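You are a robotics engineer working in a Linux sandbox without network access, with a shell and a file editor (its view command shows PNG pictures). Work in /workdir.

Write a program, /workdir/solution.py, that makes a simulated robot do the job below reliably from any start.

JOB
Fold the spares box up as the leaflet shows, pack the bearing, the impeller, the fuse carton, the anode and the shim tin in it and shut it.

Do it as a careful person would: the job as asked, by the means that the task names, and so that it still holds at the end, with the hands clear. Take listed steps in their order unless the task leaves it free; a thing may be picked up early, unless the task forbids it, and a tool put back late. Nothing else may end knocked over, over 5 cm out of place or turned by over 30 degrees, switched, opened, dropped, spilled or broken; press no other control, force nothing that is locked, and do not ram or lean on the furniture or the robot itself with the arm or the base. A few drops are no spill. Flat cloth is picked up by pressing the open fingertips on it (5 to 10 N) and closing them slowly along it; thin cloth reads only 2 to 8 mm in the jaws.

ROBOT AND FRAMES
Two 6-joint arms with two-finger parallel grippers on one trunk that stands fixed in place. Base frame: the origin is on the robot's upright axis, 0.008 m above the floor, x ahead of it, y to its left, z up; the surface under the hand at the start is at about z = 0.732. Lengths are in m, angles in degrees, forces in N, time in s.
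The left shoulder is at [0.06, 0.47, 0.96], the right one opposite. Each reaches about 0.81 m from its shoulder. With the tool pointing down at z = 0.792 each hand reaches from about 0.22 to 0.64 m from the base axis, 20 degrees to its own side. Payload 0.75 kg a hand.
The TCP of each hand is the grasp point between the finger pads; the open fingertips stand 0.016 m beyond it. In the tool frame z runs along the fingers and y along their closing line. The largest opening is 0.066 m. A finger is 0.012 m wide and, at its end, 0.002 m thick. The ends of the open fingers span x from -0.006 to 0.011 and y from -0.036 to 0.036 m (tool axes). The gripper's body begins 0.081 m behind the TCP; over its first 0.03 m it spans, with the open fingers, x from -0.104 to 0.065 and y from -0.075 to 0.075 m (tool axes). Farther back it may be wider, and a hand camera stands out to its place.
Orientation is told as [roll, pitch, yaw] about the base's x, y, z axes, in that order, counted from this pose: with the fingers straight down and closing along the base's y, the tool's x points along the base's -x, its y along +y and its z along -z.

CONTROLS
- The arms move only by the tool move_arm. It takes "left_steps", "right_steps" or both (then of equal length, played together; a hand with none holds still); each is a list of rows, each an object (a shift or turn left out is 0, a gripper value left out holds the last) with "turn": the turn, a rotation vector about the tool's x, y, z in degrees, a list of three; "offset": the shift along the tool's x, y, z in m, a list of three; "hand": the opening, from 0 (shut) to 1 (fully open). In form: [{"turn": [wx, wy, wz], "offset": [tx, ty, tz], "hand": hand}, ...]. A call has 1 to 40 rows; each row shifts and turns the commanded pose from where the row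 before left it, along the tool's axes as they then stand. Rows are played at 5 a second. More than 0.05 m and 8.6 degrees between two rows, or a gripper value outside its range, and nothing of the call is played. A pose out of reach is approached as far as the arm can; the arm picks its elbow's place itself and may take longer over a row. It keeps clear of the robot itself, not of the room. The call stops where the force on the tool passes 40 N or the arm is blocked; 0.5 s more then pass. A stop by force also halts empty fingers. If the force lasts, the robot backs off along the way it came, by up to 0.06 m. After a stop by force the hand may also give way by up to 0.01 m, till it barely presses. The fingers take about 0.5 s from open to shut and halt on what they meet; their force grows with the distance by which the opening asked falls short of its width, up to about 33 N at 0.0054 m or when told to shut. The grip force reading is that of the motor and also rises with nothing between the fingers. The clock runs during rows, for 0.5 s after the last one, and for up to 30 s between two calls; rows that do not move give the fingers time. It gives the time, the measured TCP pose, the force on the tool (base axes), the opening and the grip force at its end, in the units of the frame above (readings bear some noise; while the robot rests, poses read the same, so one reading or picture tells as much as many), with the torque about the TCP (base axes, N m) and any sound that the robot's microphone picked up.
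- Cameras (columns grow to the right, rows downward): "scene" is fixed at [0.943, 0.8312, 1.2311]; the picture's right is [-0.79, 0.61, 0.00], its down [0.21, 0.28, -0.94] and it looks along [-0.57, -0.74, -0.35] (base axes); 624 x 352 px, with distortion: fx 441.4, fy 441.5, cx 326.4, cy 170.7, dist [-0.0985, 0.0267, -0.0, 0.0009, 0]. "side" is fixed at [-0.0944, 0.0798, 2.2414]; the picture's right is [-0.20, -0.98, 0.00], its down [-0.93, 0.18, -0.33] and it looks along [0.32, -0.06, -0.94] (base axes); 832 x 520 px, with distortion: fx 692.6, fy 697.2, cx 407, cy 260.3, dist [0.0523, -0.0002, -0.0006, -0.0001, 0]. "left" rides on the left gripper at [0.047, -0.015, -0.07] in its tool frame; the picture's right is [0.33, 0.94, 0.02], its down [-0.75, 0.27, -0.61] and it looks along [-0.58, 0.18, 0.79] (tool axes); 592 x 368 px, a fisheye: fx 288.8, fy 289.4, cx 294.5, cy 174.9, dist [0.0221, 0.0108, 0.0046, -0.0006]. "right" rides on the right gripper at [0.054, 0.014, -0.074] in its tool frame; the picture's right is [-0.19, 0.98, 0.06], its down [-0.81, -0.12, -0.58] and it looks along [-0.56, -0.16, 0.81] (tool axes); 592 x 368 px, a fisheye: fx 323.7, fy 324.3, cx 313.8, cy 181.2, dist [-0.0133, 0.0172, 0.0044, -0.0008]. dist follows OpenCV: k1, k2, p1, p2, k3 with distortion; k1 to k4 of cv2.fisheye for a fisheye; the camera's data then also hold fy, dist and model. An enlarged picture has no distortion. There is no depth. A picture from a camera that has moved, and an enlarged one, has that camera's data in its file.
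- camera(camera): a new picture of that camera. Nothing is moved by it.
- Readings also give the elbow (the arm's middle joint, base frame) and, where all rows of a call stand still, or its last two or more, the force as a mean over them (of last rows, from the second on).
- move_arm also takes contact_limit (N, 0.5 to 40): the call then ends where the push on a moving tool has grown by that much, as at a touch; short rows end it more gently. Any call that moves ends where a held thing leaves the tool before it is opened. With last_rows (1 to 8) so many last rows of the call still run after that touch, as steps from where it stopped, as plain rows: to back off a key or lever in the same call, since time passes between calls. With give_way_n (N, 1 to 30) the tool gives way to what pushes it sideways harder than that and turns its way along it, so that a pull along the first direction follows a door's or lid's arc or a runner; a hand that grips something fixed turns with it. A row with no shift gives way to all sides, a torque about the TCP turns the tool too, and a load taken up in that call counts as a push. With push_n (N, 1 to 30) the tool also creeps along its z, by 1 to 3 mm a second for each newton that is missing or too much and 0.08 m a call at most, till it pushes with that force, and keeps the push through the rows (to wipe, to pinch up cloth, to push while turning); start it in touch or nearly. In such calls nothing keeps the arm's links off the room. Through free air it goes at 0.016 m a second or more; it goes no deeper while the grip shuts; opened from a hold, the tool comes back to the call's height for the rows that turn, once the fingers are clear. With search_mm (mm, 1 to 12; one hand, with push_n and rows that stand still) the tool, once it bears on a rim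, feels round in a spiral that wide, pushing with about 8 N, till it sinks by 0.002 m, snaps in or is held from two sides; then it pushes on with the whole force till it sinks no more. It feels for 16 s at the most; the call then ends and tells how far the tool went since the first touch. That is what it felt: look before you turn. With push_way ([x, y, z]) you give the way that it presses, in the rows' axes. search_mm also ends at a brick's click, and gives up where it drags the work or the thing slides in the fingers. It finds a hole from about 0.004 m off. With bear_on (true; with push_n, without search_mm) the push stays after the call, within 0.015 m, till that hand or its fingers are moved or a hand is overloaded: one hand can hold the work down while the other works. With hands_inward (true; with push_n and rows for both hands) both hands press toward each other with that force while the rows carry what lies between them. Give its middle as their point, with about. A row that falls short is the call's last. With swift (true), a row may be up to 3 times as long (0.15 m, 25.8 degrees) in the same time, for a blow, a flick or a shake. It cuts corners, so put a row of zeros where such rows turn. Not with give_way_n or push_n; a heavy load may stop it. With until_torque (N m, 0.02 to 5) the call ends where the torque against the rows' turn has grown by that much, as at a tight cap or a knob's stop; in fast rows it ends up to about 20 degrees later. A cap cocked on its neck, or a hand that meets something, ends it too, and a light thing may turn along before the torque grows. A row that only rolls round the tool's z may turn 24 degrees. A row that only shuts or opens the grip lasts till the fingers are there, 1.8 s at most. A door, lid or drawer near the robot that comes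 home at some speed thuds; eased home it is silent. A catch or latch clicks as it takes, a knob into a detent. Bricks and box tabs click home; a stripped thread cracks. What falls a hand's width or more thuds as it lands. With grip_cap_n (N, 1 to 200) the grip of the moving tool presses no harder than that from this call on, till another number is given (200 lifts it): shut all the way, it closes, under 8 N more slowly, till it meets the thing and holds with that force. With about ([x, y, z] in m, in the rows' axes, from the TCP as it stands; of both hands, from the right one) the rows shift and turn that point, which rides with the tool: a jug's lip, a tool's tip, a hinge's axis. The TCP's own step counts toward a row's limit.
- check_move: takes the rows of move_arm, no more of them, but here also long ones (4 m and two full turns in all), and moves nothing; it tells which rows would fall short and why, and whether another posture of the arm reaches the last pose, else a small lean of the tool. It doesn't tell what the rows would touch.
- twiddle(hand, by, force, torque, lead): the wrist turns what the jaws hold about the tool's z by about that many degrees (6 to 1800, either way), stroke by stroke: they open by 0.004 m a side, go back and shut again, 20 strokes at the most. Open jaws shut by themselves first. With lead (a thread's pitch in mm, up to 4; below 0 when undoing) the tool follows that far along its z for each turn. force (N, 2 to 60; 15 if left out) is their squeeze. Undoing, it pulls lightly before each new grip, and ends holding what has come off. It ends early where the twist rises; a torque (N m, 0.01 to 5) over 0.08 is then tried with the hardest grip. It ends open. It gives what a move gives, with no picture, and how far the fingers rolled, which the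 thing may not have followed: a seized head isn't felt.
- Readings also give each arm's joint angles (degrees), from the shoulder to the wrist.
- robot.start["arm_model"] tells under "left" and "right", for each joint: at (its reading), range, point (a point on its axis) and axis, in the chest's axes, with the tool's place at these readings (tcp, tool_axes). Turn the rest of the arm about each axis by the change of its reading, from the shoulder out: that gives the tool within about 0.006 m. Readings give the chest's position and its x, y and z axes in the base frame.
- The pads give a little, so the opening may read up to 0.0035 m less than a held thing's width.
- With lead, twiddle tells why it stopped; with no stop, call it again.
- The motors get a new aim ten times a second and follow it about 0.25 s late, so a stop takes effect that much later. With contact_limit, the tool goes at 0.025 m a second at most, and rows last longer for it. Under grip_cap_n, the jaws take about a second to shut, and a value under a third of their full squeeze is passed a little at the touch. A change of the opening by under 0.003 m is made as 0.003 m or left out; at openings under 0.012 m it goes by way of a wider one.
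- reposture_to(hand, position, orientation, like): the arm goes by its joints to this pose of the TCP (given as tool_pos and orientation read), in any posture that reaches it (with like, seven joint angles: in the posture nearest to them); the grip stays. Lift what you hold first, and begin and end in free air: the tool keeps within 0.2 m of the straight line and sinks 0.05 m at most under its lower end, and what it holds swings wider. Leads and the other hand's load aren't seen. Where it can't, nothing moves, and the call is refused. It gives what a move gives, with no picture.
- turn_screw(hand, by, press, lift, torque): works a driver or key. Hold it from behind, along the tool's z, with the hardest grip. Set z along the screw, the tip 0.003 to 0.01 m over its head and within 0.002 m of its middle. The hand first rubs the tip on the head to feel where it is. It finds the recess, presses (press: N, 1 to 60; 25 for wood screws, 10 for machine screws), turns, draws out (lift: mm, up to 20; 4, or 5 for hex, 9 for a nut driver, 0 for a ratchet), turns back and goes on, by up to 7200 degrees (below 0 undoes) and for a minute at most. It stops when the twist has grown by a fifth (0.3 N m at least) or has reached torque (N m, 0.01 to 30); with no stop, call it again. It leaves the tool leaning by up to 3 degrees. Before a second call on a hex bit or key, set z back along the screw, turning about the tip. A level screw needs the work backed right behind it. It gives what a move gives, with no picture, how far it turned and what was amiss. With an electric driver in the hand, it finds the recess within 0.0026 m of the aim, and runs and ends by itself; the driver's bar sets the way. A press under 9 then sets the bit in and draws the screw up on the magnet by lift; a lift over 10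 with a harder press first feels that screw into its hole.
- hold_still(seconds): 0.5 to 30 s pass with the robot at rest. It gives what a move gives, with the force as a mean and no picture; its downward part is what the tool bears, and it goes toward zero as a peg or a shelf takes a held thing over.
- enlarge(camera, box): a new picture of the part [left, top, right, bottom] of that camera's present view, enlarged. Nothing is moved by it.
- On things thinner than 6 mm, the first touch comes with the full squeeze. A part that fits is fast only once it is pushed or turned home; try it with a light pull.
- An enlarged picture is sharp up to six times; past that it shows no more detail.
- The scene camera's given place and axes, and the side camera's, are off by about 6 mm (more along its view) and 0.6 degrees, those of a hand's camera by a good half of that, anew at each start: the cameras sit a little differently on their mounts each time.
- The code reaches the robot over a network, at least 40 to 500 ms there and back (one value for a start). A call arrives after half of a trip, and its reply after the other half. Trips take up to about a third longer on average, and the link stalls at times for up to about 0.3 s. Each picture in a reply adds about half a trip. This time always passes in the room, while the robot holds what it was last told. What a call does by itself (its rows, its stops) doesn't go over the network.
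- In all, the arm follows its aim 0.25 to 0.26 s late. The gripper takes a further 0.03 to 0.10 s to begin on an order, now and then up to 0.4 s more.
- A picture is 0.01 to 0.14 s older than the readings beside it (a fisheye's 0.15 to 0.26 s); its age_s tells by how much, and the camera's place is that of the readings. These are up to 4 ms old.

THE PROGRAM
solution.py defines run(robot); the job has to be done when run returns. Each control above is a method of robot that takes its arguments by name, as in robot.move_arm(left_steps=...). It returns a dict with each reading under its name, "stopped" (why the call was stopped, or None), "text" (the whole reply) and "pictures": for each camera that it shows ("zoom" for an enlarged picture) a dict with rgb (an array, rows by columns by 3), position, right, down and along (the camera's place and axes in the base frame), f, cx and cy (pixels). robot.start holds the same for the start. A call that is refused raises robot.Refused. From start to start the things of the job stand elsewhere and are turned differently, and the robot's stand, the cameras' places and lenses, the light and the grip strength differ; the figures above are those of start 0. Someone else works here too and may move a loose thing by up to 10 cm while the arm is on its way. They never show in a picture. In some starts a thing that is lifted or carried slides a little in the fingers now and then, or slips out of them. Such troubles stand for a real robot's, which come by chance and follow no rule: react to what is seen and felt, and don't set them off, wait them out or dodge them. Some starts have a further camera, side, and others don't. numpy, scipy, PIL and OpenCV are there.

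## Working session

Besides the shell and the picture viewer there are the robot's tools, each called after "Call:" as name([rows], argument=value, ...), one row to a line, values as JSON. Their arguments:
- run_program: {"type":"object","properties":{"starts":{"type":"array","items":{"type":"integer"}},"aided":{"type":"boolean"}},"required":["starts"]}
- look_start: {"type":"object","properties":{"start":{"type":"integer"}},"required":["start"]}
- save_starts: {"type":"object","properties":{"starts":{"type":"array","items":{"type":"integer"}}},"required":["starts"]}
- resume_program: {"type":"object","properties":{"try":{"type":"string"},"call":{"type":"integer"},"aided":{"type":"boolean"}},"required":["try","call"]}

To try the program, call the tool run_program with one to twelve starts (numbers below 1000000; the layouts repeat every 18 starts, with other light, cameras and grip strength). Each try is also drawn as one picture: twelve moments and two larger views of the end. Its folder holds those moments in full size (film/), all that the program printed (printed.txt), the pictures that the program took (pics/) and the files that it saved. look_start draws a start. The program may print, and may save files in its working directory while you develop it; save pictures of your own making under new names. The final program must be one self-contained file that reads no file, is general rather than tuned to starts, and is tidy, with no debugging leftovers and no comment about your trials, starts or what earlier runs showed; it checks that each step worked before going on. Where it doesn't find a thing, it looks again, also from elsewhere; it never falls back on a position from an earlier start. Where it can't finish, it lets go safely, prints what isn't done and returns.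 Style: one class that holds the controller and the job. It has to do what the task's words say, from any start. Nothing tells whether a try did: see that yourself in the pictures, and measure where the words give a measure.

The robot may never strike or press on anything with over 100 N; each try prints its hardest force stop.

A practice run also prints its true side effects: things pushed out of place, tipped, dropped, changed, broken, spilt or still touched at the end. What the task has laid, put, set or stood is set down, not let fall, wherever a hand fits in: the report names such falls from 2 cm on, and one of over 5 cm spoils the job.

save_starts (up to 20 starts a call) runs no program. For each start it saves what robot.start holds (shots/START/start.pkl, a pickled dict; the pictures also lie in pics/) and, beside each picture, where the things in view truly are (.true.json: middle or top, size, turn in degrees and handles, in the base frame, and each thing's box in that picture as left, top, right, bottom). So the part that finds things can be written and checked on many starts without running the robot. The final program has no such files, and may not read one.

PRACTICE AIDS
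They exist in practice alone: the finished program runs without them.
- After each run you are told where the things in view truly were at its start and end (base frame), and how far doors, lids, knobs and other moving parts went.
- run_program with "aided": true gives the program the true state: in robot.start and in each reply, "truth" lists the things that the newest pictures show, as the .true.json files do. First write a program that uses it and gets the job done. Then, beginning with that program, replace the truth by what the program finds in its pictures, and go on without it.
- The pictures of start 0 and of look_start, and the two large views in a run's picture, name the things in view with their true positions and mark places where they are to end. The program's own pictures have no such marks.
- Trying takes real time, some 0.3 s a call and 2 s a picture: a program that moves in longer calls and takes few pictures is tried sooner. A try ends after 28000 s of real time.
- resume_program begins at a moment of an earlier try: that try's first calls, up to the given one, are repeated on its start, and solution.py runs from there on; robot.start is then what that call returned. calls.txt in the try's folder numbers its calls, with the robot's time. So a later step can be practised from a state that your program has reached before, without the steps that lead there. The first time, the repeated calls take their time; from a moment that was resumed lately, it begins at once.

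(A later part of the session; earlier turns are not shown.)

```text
start 336: the program ran to its end; ended at 1702 s after 602 calls; force stops 0; side effects: none; picture: runs/107_start336/film.png
truly, at the start (base frame, m): spares box middle [0.375, -0.067, 0.74], turned 35.0 degrees; bearing middle [0.269, 0.279, 0.749], turned 174.0 degrees; spares box inside top [0.374, -0.065, 0.741], turned 35.0 degrees; impeller middle [0.692, -0.23, 0.749], turned -138.0 degrees; fuse carton middle [0.577, -0.217, 0.748], turned 177.0 degrees; anode middle [0.439, 0.371, 0.748], turned -158.0 degrees; shim tin middle [0.531, -0.34, 0.748], turned -15.0 degrees; spares box right lid wing middle [0.344, 0.169, 0.74], turned to 0.0 degrees (shut 90.0, open 0.0); spares box lid middle [0.255, 0.103, 0.74], turned to 0.0 degrees (shut 90.0, open 0.0); spares box right back ear middle [0.413, 0.089, 0.74], turned to 0.0 degrees (shut 90.0, open 0.0); spares box back wall middle [0.314, 0.02, 0.74], turned to -0.0 degrees (shut 90.0, open 0.0); spares box lid flap middle [0.2, 0.182, 0.74], turned to 0.0 degrees (shut 90.0, open 0.0); spares box right side middle [0.474, 0.003, 0.74], turned to 0.0 degrees (shut 90.0, open 0.0); spares box left lid wing middle [0.163, 0.042, 0.74], turned to 0.0 degrees (shut 90.0, open 0.0); spares box left back ear middle [0.215, -0.05, 0.74], turned to 0.0 degrees (shut 90.0, open 0.0); leaflet middle [0.646, 0.074, 0.871], turned -55.0 degrees
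truly, at the end (base frame, m): spares box middle [0.395, -0.091, 0.74], turned 1.0 degrees; bearing middle [0.348, -0.057, 0.752], turned -85.0 degrees; spares box inside top [0.395, -0.089, 0.741], turned 1.0 degrees; impeller middle [0.35, -0.115, 0.752], turned -173.0 degrees; fuse carton middle [0.439, -0.117, 0.751], turned 31.0 degrees; anode middle [0.441, -0.059, 0.751], turned 105.0 degrees; shim tin middle [0.394, -0.085, 0.751], turned 2.0 degrees; spares box wall top middle [0.396, -0.169, 0.789], turned to 89.1 degrees (shut 90.0, open 0.0); spares box left front ear middle [0.329, -0.17, 0.765], turned to 89.6 degrees (shut 90.0, open 0.0); spares box front wall middle [0.396, -0.173, 0.765], turned to 89.4 degrees (shut 90.0, open 0.0); spares box inner wall middle [0.396, -0.165, 0.765], turned to 90.0 degrees (shut 90.0, open 0.0); spares box lid flap middle [0.396, -0.161, 0.767], turned to 86.6 degrees (shut 90.0, open 0.0); spares box right front ear middle [0.463, -0.168, 0.764], turned to 89.6 degrees (shut 90.0, open 0.0); spares box left side middle [0.298, -0.092, 0.765], turned to 89.3 degrees (shut 90.0, open 0.0); spares box left lid wing middle [0.304, -0.088, 0.769], turned to 92.4 degrees (shut 90.0, open 0.0); spares box lid middle [0.395, -0.084, 0.788], turned to 93.0 degrees (shut 90.0, open 0.0)
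truly, parts that move: spares box right lid wing turns from 90 (shut) to 0 (open) degrees: 0 at the start, 0 to 172 on the way, 91.8 at the end; spares box lid turns from 90 (shut) to 0 (open) degrees: 0 at the start, -1.9 to 93 on the way, 93 at the end; spares box right back ear turns from 90 (shut) to 0 (open) degrees: 0 at the start, -15.2 to 172 on the way, 89.5 at the end; spares box back wall turns from 90 (shut) to 0 (open) degrees: -0 at the start, -0 to 90.7 on the way, 87.5 at the end; spares box lid flap turns from 90 (shut) to 0 (open) degrees: 0 at the start, -39.9 to 104.2 on the way, 86.6 at the end; spares box right side turns from 90 (shut) to 0 (open) degrees: 0 at the start, 0 to 141.9 on the way, 91 at the end; spares box left lid wing turns from 90 (shut) to 0 (open) degrees: 0 at the start, 0 to 172 on the way, 92.4 at the end; spares box left back ear turns from 90 (shut) to 0 (open) degrees: 0 at the start, -28.5 to 172 on the way, 89.4 at the end
The box is packed and shut.

start 337: the program ran to its end; ended at 1641 s after 579 calls; force stops 0; side effects: none; picture: runs/107_start337/film.png
truly, at the start (base frame, m): spares box middle [0.388, -0.189, 0.745], turned -4.0 degrees; bearing middle [0.538, -0.44, 0.754], turned -27.0 degrees; spares box inside top [0.388, -0.188, 0.746], turned -4.0 degrees; impeller middle [0.658, 0.22, 0.754], turned -86.0 degrees; fuse carton middle [0.41, -0.539, 0.753], turned -35.0 degrees; anode middle [0.701, -0.474, 0.753], turned -44.0 degrees; shim tin middle [0.553, 0.212, 0.753], turned 143.0 degrees; spares box left lid wing middle [0.291, 0.028, 0.745], turned to 0.0 degrees (shut 90.0, open 0.0); spares box left back ear middle [0.274, -0.076, 0.745], turned to 0.0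 degrees (shut 90.0, open 0.0); spares box lid middle [0.401, 0.017, 0.745], turned to 0.0 degrees (shut 90.0, open 0.0); spares box back wall middle [0.394, -0.083, 0.745], turned to -0.0 degrees (shut 90.0, open 0.0); spares box lid flap middle [0.407, 0.114, 0.745], turned to 0.0 degrees (shut 90.0, open 0.0); spares box wall top middle [0.379, -0.323, 0.745], turned to -0.0 degrees (shut 90.0, open 0.0); spares box inner wall middle [0.377, -0.351, 0.745], turned to -0.0 degrees (shut 90.0, open 0.0); spares box front wall middle [0.381, -0.295, 0.745], turned to -0.0 degrees (shut 90.0, open 0.0); spares box left side middle [0.267, -0.182, 0.745], turned to 0.0 degrees (shut 90.0, open 0.0)
truly, at the end (base frame, m): spares box middle [0.375, -0.1, 0.745], turned 2.0 degrees; bearing middle [0.329, -0.134, 0.757], turned 49.0 degrees; spares box inside top [0.375, -0.098, 0.746], turned 2.0 degrees; impeller middle [0.326, -0.071, 0.757], turned 153.0 degrees; fuse carton middle [0.425, -0.126, 0.756], turned -75.0 degrees; anode middle [0.374, -0.096, 0.756], turned -147.0 degrees; shim tin middle [0.425, -0.067, 0.756], turned -175.0 degrees; spares box wall top middle [0.377, -0.179, 0.794], turned to 90.1 degrees (shut 90.0, open 0.0); spares box left front ear middle [0.31, -0.181, 0.769], turned to 89.6 degrees (shut 90.0, open 0.0); spares box front wall middle [0.377, -0.182, 0.77], turned to 89.4 degrees (shut 90.0, open 0.0); spares box inner wall middle [0.377, -0.175, 0.77], turned to 89.1 degrees (shut 90.0, open 0.0); spares box lid flap middle [0.377, -0.17, 0.773], turned to 86.7 degrees (shut 90.0, open 0.0); spares box right front ear middle [0.444, -0.176, 0.769], turned to 89.6 degrees (shut 90.0, open 0.0); spares box lid middle [0.374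, -0.093, 0.793], turned to 93.0 degrees (shut 90.0, open 0.0); spares box left lid wing middle [0.283, -0.099, 0.774], turned to 92.2 degrees (shut 90.0, open 0.0); spares box left side middle [0.279, -0.103, 0.77], turned to 90.7 degrees (shut 90.0, open 0.0)
truly, parts that move: spares box left lid wing turns from 90 (shut) to 0 (open) degrees: 0 at the start, 0 to 172 on the way, 92.2 at the end; spares box left back ear turns from 90 (shut) to 0 (open) degrees: 0 at the start, -13.3 to 172 on the way, 89.5 at the end; spares box lid turns from 90 (shut) to 0 (open) degrees: 0 at the start, -1.9 to 93 on the way, 93 at the end; spares box back wall turns from 90 (shut) to 0 (open) degrees: -0 at the start, -0.4 to 90.8 on the way, 87.5 at the end; spares box lid flap turns from 90 (shut) to 0 (open) degrees: 0 at the start, -41 to 108.8 on the way, 86.7 at the end; spares box wall top turns from 90 (shut) to 0 (open) degrees: -0 at the start, -0 to 97.2 on the way, 90.1 at the end; spares box inner wall turns from 90 (shut) to 0 (open) degrees: -0 at the start, -1.4 to 110.4 on the way, 89.1 at the end; spares box front wall turns from 90 (shut) to 0 (open) degrees: -0 at the start, -0.1 to 91.4 on the way, 89.4 at the end
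The box is packed and shut.

start 338: the program ran to its end; ended at 1869 s after 643 calls; force stops 0; side effects: none; picture: runs/107_start338/film.png
truly, at the start (base frame, m): spares box middle [0.351, -0.215, 0.745], turned 31.0 degrees; bearing middle [0.356, 0.142, 0.753], turned 124.0 degrees; spares box inside top [0.35, -0.213, 0.746], turned 31.0 degrees; impeller middle [0.533, -0.56, 0.754], turned 11.0 degrees; fuse carton middle [0.428, -0.506, 0.753], turned -129.0 degrees; anode middle [0.505, -0.468, 0.753], turned -39.0 degrees; shim tin middle [0.299, 0.193, 0.753], turned -72.0 degrees; spares box lid middle [0.245, -0.036, 0.745], turned to -0.0 degrees (shut 90.0, open 0.0); spares box back wall middle [0.297, -0.123, 0.745], turned to -0.0 degrees (shut 90.0, open 0.0); spares box right lid wing middle [0.339, 0.023, 0.745], turned to 0.0 degrees (shut 90.0, open 0.0); spares box right back ear middle [0.401, -0.062, 0.745], turned to 0.0 degrees (shut 90.0, open 0.0); spares box lid flap middle [0.196, 0.046, 0.745], turned to 0.0 degrees (shut 90.0, open 0.0); spares box left lid wing middle [0.148, -0.09, 0.745], turned to 0.0 degrees (shut 90.0, open 0.0); spares box left back ear middle [0.193, -0.186, 0.745], turned to 0.0 degrees (shut 90.0, open 0.0); spares box left front ear middle [0.302, -0.369, 0.745], turned to -0.0 degrees (shut 90.0, open 0.0); spares box right side middle [0.455, -0.153, 0.745], turned to 0.0 degrees (shut 90.0, open 0.0)
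truly, at the end (base frame, m): spares box middle [0.367, -0.112, 0.745], turned 4.0 degrees; bearing middle [0.318, -0.081, 0.756], turned 84.0 degrees; spares box inside top [0.367, -0.111, 0.746], turned 4.0 degrees; impeller middle [0.319, -0.148, 0.757], turned 19.0 degrees; fuse carton middle [0.415, -0.137, 0.756], turned -144.0 degrees; anode middle [0.369, -0.113, 0.756], turned 19.0 degrees; shim tin middle [0.419, -0.078, 0.756], turned 93.0 degrees; spares box wall top middle [0.372, -0.191, 0.794], turned to 88.9 degrees (shut 90.0, open 0.0); spares box left front ear middle [0.305, -0.195, 0.77], turned to 89.6 degrees (shut 90.0, open 0.0); spares box front wall middle [0.373, -0.194, 0.769], turned to 89.4 degrees (shut 90.0, open 0.0); spares box inner wall middle [0.372, -0.187, 0.77], turned to 90.3 degrees (shut 90.0, open 0.0); spares box lid flap middle [0.372, -0.182, 0.772], turned to 86.7 degrees (shut 90.0, open 0.0); spares box right front ear middle [0.439, -0.186, 0.769], turned to 89.6 degrees (shut 90.0, open 0.0); spares box lid middle [0.366, -0.105, 0.793], turned to 92.9 degrees (shut 90.0, open 0.0); spares box left lid wing middle [0.276, -0.115, 0.774], turned to 92.8 degrees (shut 90.0, open 0.0); spares box left side middle [0.27, -0.119, 0.769], turned to 89.3 degrees (shut 90.0, open 0.0)
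truly, parts that move: spares box lid turns from 90 (shut) to 0 (open) degrees: -0 at the start, -2 to 92.9 on the way, 92.9 at the end; spares box back wall turns from 90 (shut) to 0 (open) degrees: -0 at the start, -0 to 90.7 on the way, 87.5 at the end; spares box right lid wing turns from 90 (shut) to 0 (open) degrees: 0 at the start, -0.2 to 172 on the way, 93.1 at the end; spares box right back ear turns from 90 (shut) to 0 (open) degrees: 0 at the start, -9.1 to 172 on the way, 89.4 at the end; spares box lid flap turns from 90 (shut) to 0 (open) degrees: 0 at the start, -41.4 to 103.4 on the way, 86.7 at the end; spares box left lid wing turns from 90 (shut) to 0 (open) degrees: 0 at the start, 0 to 172 on the way, 92.8 at the end; spares box left back ear turns from 90 (shut) to 0 (open) degrees: 0 at the start, -28.7 to 172 on the way, 89.5 at the end; spares box left front ear turns from 90 (shut) to 0 (open) degrees: -0 at the start, -28.8 to 172 on the way, 89.6 at the end
Trouble: the right hand does not reach
The box is packed and shut.

start 339: the program ran to its end; ended at 1742 s after 624 calls; force stops 0; side effects: none; picture: runs/107_start339/film.png
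truly, at the start (base frame, m): spares box middle [0.429, -0.098, 0.735], turned 5.0 degrees; bearing middle [0.593, 0.247, 0.743], turned -52.0 degrees; spares box inside top [0.429, -0.096, 0.736], turned 5.0 degrees; impeller middle [0.462, -0.418, 0.744], turned -2.0 degrees; fuse carton middle [0.596, -0.444, 0.743], turned 59.0 degrees; anode middle [0.417, 0.316, 0.743], turned -91.0 degrees; shim tin middle [0.769, -0.365, 0.743], turned 4.0 degrees; spares box left back ear middle [0.299, -0.003, 0.735], turned to 0.0 degrees (shut 90.0, open 0.0); spares box left lid wing middle [0.3, 0.102, 0.735], turned to 0.0 degrees (shut 90.0, open 0.0); spares box back wall middle [0.42, 0.008, 0.735], turned to -0.0 degrees (shut 90.0, open 0.0); spares box lid middle [0.411, 0.108, 0.735], turned to 0.0 degrees (shut 90.0, open 0.0); spares box left side middle [0.308, -0.109, 0.735], turned to 0.0 degrees (shut 90.0, open 0.0); spares box lid flap middle [0.402, 0.205, 0.735], turned to 0.0 degrees (shut 90.0, open 0.0); spares box left front ear middle [0.318, -0.216, 0.735], turned to -0.0 degrees (shut 90.0, open 0.0); spares box inner wall middle [0.443, -0.259, 0.735], turned to -0.0 degrees (shut 90.0, open 0.0); spares box wall top middle [0.441, -0.232, 0.735], turned to -0.0 degrees (shut 90.0, open 0.0)
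truly, at the end (base frame, m): spares box middle [0.399, -0.084, 0.735], turned -6.0 degrees; bearing middle [0.356, -0.045, 0.746], turned -72.0 degrees; spares box inside top [0.399, -0.082, 0.736], turned -6.0 degrees; impeller middle [0.345, -0.111, 0.747], turned 8.0 degrees; fuse carton middle [0.439, -0.113, 0.746], turned 54.0 degrees; anode middle [0.394, -0.088, 0.746], turned 143.0 degrees; shim tin middle [0.45, -0.05, 0.746], turned 28.0 degrees; spares box wall top middle [0.391, -0.162, 0.784], turned to 89.8 degrees (shut 90.0, open 0.0); spares box left front ear middle [0.324, -0.155, 0.759], turned to 89.6 degrees (shut 90.0, open 0.0); spares box front wall middle [0.391, -0.165, 0.759], turned to 89.4 degrees (shut 90.0, open 0.0); spares box inner wall middle [0.391, -0.158, 0.76], turned to 89.3 degrees (shut 90.0, open 0.0); spares box lid flap middle [0.392, -0.154, 0.763], turned to 87.0 degrees (shut 90.0, open 0.0); spares box right front ear middle [0.458, -0.168, 0.759], turned to 89.6 degrees (shut 90.0, open 0.0); spares box lid middle [0.399, -0.077, 0.784], turned to 92.6 degrees (shut 90.0, open 0.0); spares box left lid wing middle [0.309, -0.071, 0.765], turned to 94.1 degrees (shut 90.0, open 0.0); spares box left side middle [0.302, -0.074, 0.759], turned to 89.4 degrees (shut 90.0, open 0.0)
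truly, parts that move: spares box left back ear turns from 90 (shut) to 0 (open) degrees: 0 at the start, -52 to 172 on the way, 89.4 at the end; spares box left lid wing turns from 90 (shut) to 0 (open) degrees: 0 at the start, 0 to 172 on the way, 94.1 at the end; spares box back wall turns from 90 (shut) to 0 (open) degrees: -0 at the start, -0.2 to 90.7 on the way, 87.4 at the end; spares box lid turns from 90 (shut) to 0 (open) degrees: 0 at the start, -2.7 to 92.6 on the way, 92.6 at the end; spares box left side turns from 90 (shut) to 0 (open) degrees: 0 at the start, 0 to 153.3 on the way, 89.4 at the end; spares box lid flap turns from 90 (shut) to 0 (open) degrees: 0 at the start, -42 to 107.7 on the way, 87 at the end; spares box left front ear turns from 90 (shut) to 0 (open) degrees: -0 at the start, -52.1 to 172 on the way, 89.6 at the end; spares box inner wall turns from 90 (shut) to 0 (open) degrees: -0 at the start, -0 to 110.5 on the way, 89.3 at the end
The box is packed and shut.

start 340: the program ran to its end; ended at 1864 s after 632 calls; force stops 0; side effects: none; picture: runs/107_start340/film.png
truly, at the start (base frame, m): spares box middle [0.354, -0.115, 0.742], turned 5.0 degrees; bearing middle [0.54, 0.195, 0.751], turned -22.0 degrees; spares box inside top [0.354, -0.114, 0.743], turned 5.0 degrees; impeller middle [0.467, 0.23, 0.751], turned -46.0 degrees; fuse carton middle [0.499, -0.383, 0.75], turned 74.0 degrees; anode middle [0.281, -0.393, 0.75], turned 18.0 degrees; shim tin middle [0.639, -0.432, 0.751], turned 173.0 degrees; spares box lid middle [0.336, 0.091, 0.742], turned to 0.0 degrees (shut 90.0, open 0.0); spares box back wall middle [0.345, -0.01, 0.742], turned to -0.0 degrees (shut 90.0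, open 0.0); spares box right lid wing middle [0.446, 0.104, 0.742], turned to 0.0 degrees (shut 90.0, open 0.0); spares box right back ear middle [0.465, 0.001, 0.742], turned to 0.0 degrees (shut 90.0, open 0.0); spares box left lid wing middle [0.225, 0.084, 0.742], turned to 0.0 degrees (shut 90.0, open 0.0); spares box inner wall middle [0.369, -0.276, 0.742], turned to -0.0 degrees (shut 90.0, open 0.0); spares box lid flap middle [0.327, 0.187, 0.742], turned to 0.0 degrees (shut 90.0, open 0.0); spares box left back ear middle [0.224, -0.021, 0.742], turned to 0.0 degrees (shut 90.0, open 0.0); spares box wall top middle [0.366, -0.249, 0.742], turned to -0.0 degrees (shut 90.0, open 0.0)
truly, at the end (base frame, m): spares box middle [0.347, -0.12, 0.742], turned -3.0 degrees; bearing middle [0.304, -0.085, 0.754], turned -38.0 degrees; spares box inside top [0.347, -0.118, 0.743], turned -3.0 degrees; impeller middle [0.399, -0.095, 0.754], turned 146.0 degrees; fuse carton middle [0.294, -0.15, 0.753], turned 72.0 degrees; anode middle [0.349, -0.119, 0.753], turned -92.0 degrees; shim tin middle [0.393, -0.155, 0.754], turned 17.0 degrees; spares box wall top middle [0.343, -0.198, 0.791], turned to 89.3 degrees (shut 90.0, open 0.0); spares box front wall middle [0.343, -0.201, 0.767], turned to 89.4 degrees (shut 90.0, open 0.0); spares box left front ear middle [0.276, -0.195, 0.767], turned to 89.6 degrees (shut 90.0, open 0.0); spares box inner wall middle [0.344, -0.194, 0.767], turned to 89.8 degrees (shut 90.0, open 0.0); spares box lid flap middle [0.344, -0.19, 0.77], turned to 86.9 degrees (shut 90.0, open 0.0); spares box right front ear middle [0.41, -0.201, 0.766], turned to 89.6 degrees (shut 90.0, open 0.0); spares box lid middle [0.348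, -0.113, 0.791], turned to 92.7 degrees (shut 90.0, open 0.0); spares box left lid wing middle [0.259, -0.111, 0.772], turned to 100.8 degrees (shut 90.0, open 0.0); spares box left side middle [0.251, -0.115, 0.767], turned to 89.2 degrees (shut 90.0, open 0.0)
truly, parts that move: spares box lid turns from 90 (shut) to 0 (open) degrees: 0 at the start, -2 to 92.7 on the way, 92.7 at the end; spares box back wall turns from 90 (shut) to 0 (open) degrees: -0 at the start, -0.1 to 90.8 on the way, 87.5 at the end; spares box right lid wing turns from 90 (shut) to 0 (open) degrees: 0 at the start, 0 to 172 on the way, 95.7 at the end; spares box right back ear turns from 90 (shut) to 0 (open) degrees: 0 at the start, -15.8 to 172 on the way, 89.5 at the end; spares box left lid wing turns from 90 (shut) to 0 (open) degrees: 0 at the start, 0 to 172 on the way, 100.8 at the end; spares box inner wall turns from 90 (shut) to 0 (open) degrees: -0 at the start, -1.1 to 110.6 on the way, 89.8 at the end; spares box lid flap turns from 90 (shut) to 0 (open) degrees: 0 at the start, -41.3 to 107.8 on the way, 86.9 at the end; spares box left back ear turns from 90 (shut) to 0 (open) degrees: 0 at the start, -55.1 to 172 on the way, 89.4 at the end
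The box is packed and shut.

start 341: the program ran to its end; ended at 1827 s after 667 calls; force stops 0; side effects: none; picture: runs/107_start341/film.png
truly, at the start (base frame, m): spares box middle [0.376, -0.005, 0.747], turned 34.0 degrees; bearing middle [0.573, -0.204, 0.756], turned -115.0 degrees; spares box inside top [0.375, -0.004, 0.748], turned 34.0 degrees; impeller middle [0.519, -0.247, 0.756], turned 106.0 degrees; fuse carton middle [0.298, 0.371, 0.755], turned 139.0 degrees; anode middle [0.687, -0.178, 0.755], turned 86.0 degrees; shim tin middle [0.43, 0.346, 0.755], turned 0.0 degrees; spares box right back ear middle [0.416, 0.15, 0.747], turned to 0.0 degrees (shut 90.0, open 0.0); spares box right lid wing middle [0.349, 0.231, 0.747], turned to 0.0 degrees (shut 90.0, open 0.0); spares box back wall middle [0.316, 0.083, 0.747], turned to -0.0 degrees (shut 90.0, open 0.0); spares box right side middle [0.476, 0.063, 0.747], turned to 0.0 degrees (shut 90.0, open 0.0); leaflet middle [0.607, 0.132, 0.878], turned -58.0 degrees; spares box lid middle [0.259, 0.166, 0.747], turned to 0.0 degrees (shut 90.0, open 0.0); spares box lid flap middle [0.205, 0.246, 0.747], turned to 0.0 degrees (shut 90.0, open 0.0); spares box left back ear middle [0.216, 0.014, 0.747], turned to 0.0 degrees (shut 90.0, open 0.0); spares box right front ear middle [0.537, -0.026, 0.747], turned to -0.0 degrees (shut 90.0, open 0.0)
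truly, at the end (base frame, m): spares box middle [0.396, -0.044, 0.747], turned 8.0 degrees; bearing middle [0.352, -0.084, 0.759], turned 70.0 degrees; spares box inside top [0.396, -0.042, 0.748], turned 8.0 degrees; impeller middle [0.344, -0.021, 0.759], turned 54.0 degrees; fuse carton middle [0.438, -0.001, 0.758], turned -67.0 degrees; anode middle [0.401, -0.027, 0.758], turned 98.0 degrees; shim tin middle [0.449, -0.069, 0.758], turned 65.0 degrees; spares box left front ear middle [0.34, -0.131, 0.772], turned to 89.6 degrees (shut 90.0, open 0.0); spares box wall top middle [0.407, -0.121, 0.796], turned to 90.2 degrees (shut 90.0, open 0.0); spares box front wall middle [0.408, -0.125, 0.772], turned to 89.4 degrees (shut 90.0, open 0.0); spares box inner wall middle [0.407, -0.118, 0.772], turned to 89.0 degrees (shut 90.0, open 0.0); spares box lid flap middle [0.406, -0.113, 0.776], turned to 87.0 degrees (shut 90.0, open 0.0); spares box right front ear middle [0.473, -0.112, 0.771], turned to 89.6 degrees (shut 90.0, open 0.0); spares box left side middle [0.3, -0.058, 0.772], turned to 89.6 degrees (shut 90.0, open 0.0); spares box left lid wing middle [0.305, -0.053, 0.777], turned to 92.2 degrees (shut 90.0, open 0.0); leaflet middle [0.607, 0.132, 0.878], turned -58.0 degrees
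truly, parts that move: spares box right back ear turns from 90 (shut) to 0 (open) degrees: 0 at the start, -13.5 to 172 on the way, 89.5 at the end; spares box right lid wing turns from 90 (shut) to 0 (open) degrees: 0 at the start, 0 to 172 on the way, 95.3 at the end; spares box back wall turns from 90 (shut) to 0 (open) degrees: -0 at the start, -0 to 90.7 on the way, 87.4 at the end; spares box right side turns from 90 (shut) to 0 (open) degrees: 0 at the start, 0 to 141.1 on the way, 90.5 at the end; spares box lid turns from 90 (shut) to 0 (open) degrees: 0 at the start, -2.6 to 92.6 on the way, 92.6 at the end; spares box lid flap turns from 90 (shut) to 0 (open) degrees: 0 at the start, -41.4 to 104.9 on the way, 87 at the end; spares box left back ear turns from 90 (shut) to 0 (open) degrees: 0 at the start, -27.9 to 172 on the way, 89.4 at the end; spares box right front ear turns from 90 (shut) to 0 (open) degrees: -0 at the start, -13.5 to 172 on the way, 89.6 at the end
The box is packed and shut.

start 343: the program ran to its end; ended at 1667 s after 584 calls; force stops 0; side effects: none; picture: runs/107_start343/film.png
truly, at the start (base frame, m): spares box middle [0.324, -0.109, 0.75], turned 26.0 degrees; bearing middle [0.451, -0.32, 0.759], turned -23.0 degrees; spares box inside top [0.323, -0.107, 0.752], turned 26.0 degrees; impeller middle [0.601, -0.328, 0.759], turned 121.0 degrees; fuse carton middle [0.415, 0.225, 0.759], turned -125.0 degrees; anode middle [0.569, 0.244, 0.758], turned 123.0 degrees; shim tin middle [0.487, -0.412, 0.759], turned -52.0 degrees; spares box right lid wing middle [0.333, 0.129, 0.75], turned to 0.0 degrees (shut 90.0, open 0.0); spares box right back ear middle [0.387, 0.039, 0.75], turned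 to 0.0 degrees (shut 90.0, open 0.0); spares box inner wall middle [0.394, -0.254, 0.75], turned to -0.0 degrees (shut 90.0, open 0.0); spares box wall top middle [0.382, -0.23, 0.75], turned to -0.0 degrees (shut 90.0, open 0.0); spares box lid middle [0.234, 0.078, 0.75], turned to -0.0 degrees (shut 90.0, open 0.0); spares box back wall middle [0.278, -0.013, 0.75], turned to -0.0 degrees (shut 90.0, open 0.0); spares box front wall middle [0.37, -0.205, 0.75], turned to -0.0 degrees (shut 90.0, open 0.0); spares box left front ear middle [0.262, -0.258, 0.75], turned to -0.0 degrees (shut 90.0, open 0.0); spares box right side middle [0.433, -0.056, 0.75], turned to 0.0 degrees (shut 90.0, open 0.0)
truly, at the end (base frame, m): spares box middle [0.396, -0.097, 0.75], turned 3.0 degrees; bearing middle [0.348, -0.131, 0.762], turned 55.0 degrees; spares box inside top [0.396, -0.095, 0.752], turned 3.0 degrees; impeller middle [0.343, -0.069, 0.762], turned -130.0 degrees; fuse carton middle [0.444, -0.07, 0.762], turned -58.0 degrees; anode middle [0.393, -0.106, 0.761], turned 93.0 degrees; shim tin middle [0.452, -0.13, 0.762], turned -62.0 degrees; spares box wall top middle [0.401, -0.176, 0.799], turned to 89.6 degrees (shut 90.0, open 0.0); spares box left front ear middle [0.333, -0.179, 0.775], turned to 89.6 degrees (shut 90.0, open 0.0); spares box front wall middle [0.401, -0.179, 0.775], turned to 89.4 degrees (shut 90.0, open 0.0); spares box lid flap middle [0.4, -0.167, 0.78], turned to 87.5 degrees (shut 90.0, open 0.0); spares box inner wall middle [0.4, -0.172, 0.775], turned to 89.6 degrees (shut 90.0, open 0.0); spares box right front ear middle [0.467, -0.172, 0.775], turned to 89.6 degrees (shut 90.0, open 0.0); spares box left lid wing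 middle [0.305, -0.099, 0.781], turned to 92.5 degrees (shut 90.0, open 0.0); spares box left side middle [0.299, -0.103, 0.775], turned to 89.2 degrees (shut 90.0, open 0.0); spares box lid middle [0.396, -0.09, 0.8], turned to 92.1 degrees (shut 90.0, open 0.0)
truly, parts that move: spares box right lid wing turns from 90 (shut) to 0 (open) degrees: 0 at the start, 0 to 172 on the way, 94.6 at the end; spares box right back ear turns from 90 (shut) to 0 (open) degrees: 0 at the start, -6.2 to 172 on the way, 89.5 at the end; spares box inner wall turns from 90 (shut) to 0 (open) degrees: -0 at the start, -0.9 to 110.5 on the way, 89.6 at the end; spares box wall top turns from 90 (shut) to 0 (open) degrees: -0 at the start, -0 to 98.3 on the way, 89.6 at the end; spares box lid turns from 90 (shut) to 0 (open) degrees: -0 at the start, -1.8 to 92.1 on the way, 92.1 at the end; spares box back wall turns from 90 (shut) to 0 (open) degrees: -0 at the start, -0 to 90.9 on the way, 87.4 at the end; spares box front wall turns from 90 (shut) to 0 (open) degrees: -0 at the start, -0 to 91.3 on the way, 89.4 at the end; spares box left front ear turns from 90 (shut) to 0 (open) degrees: -0 at the start, -21.4 to 172 on the way, 89.6 at the end
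The box is packed and shut.

start 344: the program ran to its end; ended at 1903 s after 657 calls; force stops 0; side effects: none; picture: runs/107_start344/film.png
truly, at the start (base frame, m): spares box middle [0.394, -0.063, 0.745], turned 30.0 degrees; bearing middle [0.489, 0.363, 0.754], turned 147.0 degrees; spares box inside top [0.393, -0.061, 0.747], turned 30.0 degrees; impeller middle [0.22, 0.459, 0.754], turned 40.0 degrees; fuse carton middle [0.537, -0.313, 0.754], turned -31.0 degrees; anode middle [0.707, -0.218, 0.753], turned -60.0 degrees; shim tin middle [0.672, -0.361, 0.754], turned 136.0 degrees; spares box lid middle [0.291, 0.117, 0.745], turned to 0.0 degrees (shut 90.0, open 0.0); spares box back wall middle [0.341, 0.03, 0.745], turned to -0.0 degrees (shut 90.0, open 0.0); spares box right lid wing middle [0.386, 0.175, 0.745], turned to 0.0 degrees (shut 90.0, open 0.0); spares box right back ear middle [0.447, 0.089, 0.745], turned to 0.0 degrees (shut 90.0, open 0.0); spares box lid flap middle [0.244, 0.201, 0.745], turned to 0.0 degrees (shut 90.0, open 0.0); spares box left lid wing middle [0.193, 0.065, 0.745], turned to 0.0 degrees (shut 90.0, open 0.0); spares box left back ear middle [0.236, -0.031, 0.745], turned to 0.0 degrees (shut 90.0, open 0.0); spares box right side middle [0.499, -0.003, 0.745], turned to 0.0 degrees (shut 90.0, open 0.0); spares box left side middle [0.289, -0.123, 0.745], turned to 0.0 degrees (shut 90.0, open 0.0)
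truly, at the end (base frame, m): spares box middle [0.424, -0.062, 0.745], turned 7.0 degrees; bearing middle [0.372, -0.036, 0.757], turned -140.0 degrees; spares box inside top [0.424, -0.06, 0.747], turned 7.0 degrees; impeller middle [0.43, -0.062, 0.757], turned 128.0 degrees; fuse carton middle [0.373, -0.095, 0.757], turned -98.0 degrees; anode middle [0.478, -0.085, 0.756], turned -127.0 degrees; shim tin middle [0.47, -0.017, 0.757], turned -110.0 degrees; spares box left front ear middle [0.367, -0.148, 0.77], turned to 89.6 degrees (shut 90.0, open 0.0); spares box wall top middle [0.434, -0.14, 0.794], turned to 89.8 degrees (shut 90.0, open 0.0); spares box front wall middle [0.435, -0.143, 0.77], turned to 89.4 degrees (shut 90.0, open 0.0); spares box inner wall middle [0.434, -0.136, 0.77], turned to 89.3 degrees (shut 90.0, open 0.0); spares box lid flap middle [0.433, -0.131, 0.771], turned to 86.3 degrees (shut 90.0, open 0.0); spares box left side middle [0.328, -0.074, 0.77], turned to 89.4 degrees (shut 90.0, open 0.0); spares box left lid wing middle [0.334, -0.069, 0.774], turned to 93.1 degrees (shut 90.0, open 0.0); spares box right front ear middle [0.501, -0.131, 0.769], turned to 89.6 degrees (shut 90.0, open 0.0); spares box lid middle [0.424, -0.055, 0.793], turned to 93.4 degrees (shut 90.0, open 0.0)
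truly, parts that move: spares box lid turns from 90 (shut) to 0 (open) degrees: 0 at the start, -1.7 to 93.4 on the way, 93.4 at the end; spares box back wall turns from 90 (shut) to 0 (open) degrees: -0 at the start, -0.2 to 90.8 on the way, 87.5 at the end; spares box right lid wing turns from 90 (shut) to 0 (open) degrees: 0 at the start, 0 to 172 on the way, 92.4 at the end; spares box right back ear turns from 90 (shut) to 0 (open) degrees: 0 at the start, -9.4 to 172 on the way, 89.5 at the end; spares box lid flap turns from 90 (shut) to 0 (open) degrees: 0 at the start, -41.8 to 108.4 on the way, 86.3 at the end; spares box left lid wing turns from 90 (shut) to 0 (open) degrees: 0 at the start, 0 to 172 on the way, 93.1 at the end; spares box left back ear turns from 90 (shut) to 0 (open) degrees: 0 at the start, -30.5 to 172 on the way, 89.5 at the end; spares box right side turns from 90 (shut) to 0 (open) degrees: 0 at the start, 0 to 139.2 on the way, 90.7 at the end
The box is packed and shut.

start 345: the program ran to its end; ended at 1904 s after 665 calls; force stops 1, the hardest at 40 N; side effects: none; picture: runs/107_start345/film.png
truly, at the start (base frame, m): spares box middle [0.3, -0.286, 0.751], turned -10.0 degrees; bearing middle [0.553, -0.059, 0.76], turned 79.0 degrees; spares box inside top [0.3, -0.285, 0.752], turned -10.0 degrees; impeller middle [0.22, -0.577, 0.76], turned -119.0 degrees; fuse carton middle [0.367, -0.547, 0.759], turned -8.0 degrees; anode middle [0.488, 0.125, 0.759], turned -170.0 degrees; shim tin middle [0.291, -0.638, 0.759], turned 142.0 degrees; spares box lid middle [0.334, -0.082, 0.751], turned to 0.0 degrees (shut 90.0, open 0.0); spares box left lid wing middle [0.225, -0.061, 0.751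], turned to 0.0 degrees (shut 90.0, open 0.0); spares box lid flap middle [0.35, 0.013, 0.751], turned to 0.0 degrees (shut 90.0, open 0.0); leaflet middle [0.546, -0.377, 0.882], turned -98.0 degrees; spares box right front ear middle [0.401, -0.412, 0.751], turned to -0.0 degrees (shut 90.0, open 0.0); spares box back wall middle [0.317, -0.182, 0.751], turned to -0.0 degrees (shut 90.0, open 0.0); spares box left back ear middle [0.198, -0.162, 0.751], turned to 0.0 degrees (shut 90.0, open 0.0); spares box inner wall middle [0.273, -0.446, 0.751], turned to -0.0 degrees (shut 90.0, open 0.0); spares box wall top middle [0.278, -0.419, 0.751], turned to -0.0 degrees (shut 90.0, open 0.0)
truly, at the end (base frame, m): spares box middle [0.346, -0.116, 0.751], turned 9.0 degrees; bearing middle [0.304, -0.154, 0.763], turned -97.0 degrees; spares box inside top [0.346, -0.114, 0.752], turned 9.0 degrees; impeller middle [0.291, -0.09, 0.763], turned -127.0 degrees; fuse carton middle [0.397, -0.134, 0.762], turned 38.0 degrees; anode middle [0.393, -0.079, 0.762], turned -66.0 degrees; shim tin middle [0.346, -0.11, 0.762], turned -68.0 degrees; leaflet middle [0.547, -0.377, 0.882], turned -98.0 degrees; spares box wall top middle [0.359, -0.193, 0.8], turned to 89.4 degrees (shut 90.0, open 0.0); spares box front wall middle [0.359, -0.196, 0.775], turned to 89.4 degrees (shut 90.0, open 0.0); spares box inner wall middle [0.358, -0.189, 0.776], turned to 89.8 degrees (shut 90.0, open 0.0); spares box lid flap middle [0.357, -0.185, 0.778], turned to 86.7 degrees (shut 90.0, open 0.0); spares box right front ear middle [0.425, -0.182, 0.775], turned to 89.6 degrees (shut 90.0, open 0.0); spares box left lid wing middle [0.256, -0.126, 0.78], turned to 94.8 degrees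 (shut 90.0, open 0.0); spares box left side middle [0.251, -0.131, 0.775], turned to 90.5 degrees (shut 90.0, open 0.0); spares box lid middle [0.345, -0.109, 0.799], turned to 93.0 degrees (shut 90.0, open 0.0)
truly, parts that move: spares box lid turns from 90 (shut) to 0 (open) degrees: 0 at the start, -3.3 to 93 on the way, 93 at the end; spares box left lid wing turns from 90 (shut) to 0 (open) degrees: 0 at the start, 0 to 172 on the way, 94.8 at the end; spares box lid flap turns from 90 (shut) to 0 (open) degrees: 0 at the start, -40.5 to 108.6 on the way, 86.7 at the end; spares box right front ear turns from 90 (shut) to 0 (open) degrees: -0 at the start, -20.6 to 172 on the way, 89.6 at the end; spares box back wall turns from 90 (shut) to 0 (open) degrees: -0 at the start, -1.2 to 90.7 on the way, 87.5 at the end; spares box left back ear turns from 90 (shut) to 0 (open) degrees: 0 at the start, -29.7 to 172 on the way, 89.5 at the end; spares box inner wall turns from 90 (shut) to 0 (open) degrees: -0 at the start, -0 to 109.6 on the way, 89.8 at the end; spares box wall top turns from 90 (shut) to 0 (open) degrees: -0 at the start, -0.1 to 97.4 on the way, 89.4 at the end
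Trouble: stopped in row 15 (left hand): the force on the tool passed its limit at 40 N (the readings are from after the stop); the commanded pose is now the measured one
The box is packed and shut.
```

```bash
cd /workdir; for k in 180 345; do grep -n -i "stop\|limit" runs/107_start$k/calls.txt | cut -c1-200 | head; done; head -c 600 runs/107_start180/calls.txt; for k in 326 327; do cat runs/103_start$k/printed.txt | cut -c1-100; done; cat dev/pc
```

```text
1 2.2 s reposture_to
2 3.2 s reposture_to
3 6.1 s move_arm
4 6.2 s camera
5 9.5 s move_arm
6 9.6 s camera
7 12.5 s move_arm
8 12.6 s camera
9 17.1 s move_arm
10 17.2 s camera
11 20.4 s move_arm
12 20.5 s camera
13 23.8 s move_arm
14 23.9 s camera
15 26.8 s move_arm
16 26.9 s camera
17 31.4 s move_arm
18 31.5 s camera
19 42.7 s move_arm
20 46.7 s move_arm
21 46.8 s camera
22 53.6 s move_arm
23 53.6 s camera
24 59.0 s move_arm
25 59.1 s camera
26 66.8 s move_arm
27 69.4 s move_arm
28 69.5 s camera
29 77.3 s move_arm
30 77.4 s camera
31 85.1 s move_arm
32 88.3 s move_arm
33 88.4 s camera
34 94.5 Trouble: stopped in row 1 (right hand): the force on the tool passed its limit at 40 N (the readings
The box is packed and shut.
Trouble: stopped in row 1 (left hand): the force on the tool passed its limit at 40 N (the readings 
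Trouble: stopped in row 15 (left hand): the force on the tool passed its limit at 40 N (the readings
The box is packed and shut.
#!/usr/bin/env python3
"""pc RUNDIR call... : montage of the pictures taken at these calls"""
import cv2,numpy as np,glob,sys,os
d=glob.glob('/workdir/runs/'+sys.argv[1])[0]
calls=[int(l.split()[0]) for l in open(d+'/calls.txt') if l.split()[-1] in('camera','enlarge')]
fs=sorted((f for f in glob.glob(d+'/pics/*.png') if not os.path.basename(f).startswith('000')),key=lambda f:int(os.path.basename(f).split('_')[0]))
print(len(calls),len(fs))
m=dict(zip(calls,fs)); ims=[cv2.resize(cv2.imread(m[int(c)]),(592,368)) for c in sys.argv[2:]]; print([os.path.basename(m[int(c)]) for c in sys.argv[2:]])
ims+=[ims[0]*0]*(len(ims)%2)
cv2.imwrite('/tmp/m.png',np.vstack([np.hstack(ims[k:k+2]) for k in range(0,len(ims),2)]))
```

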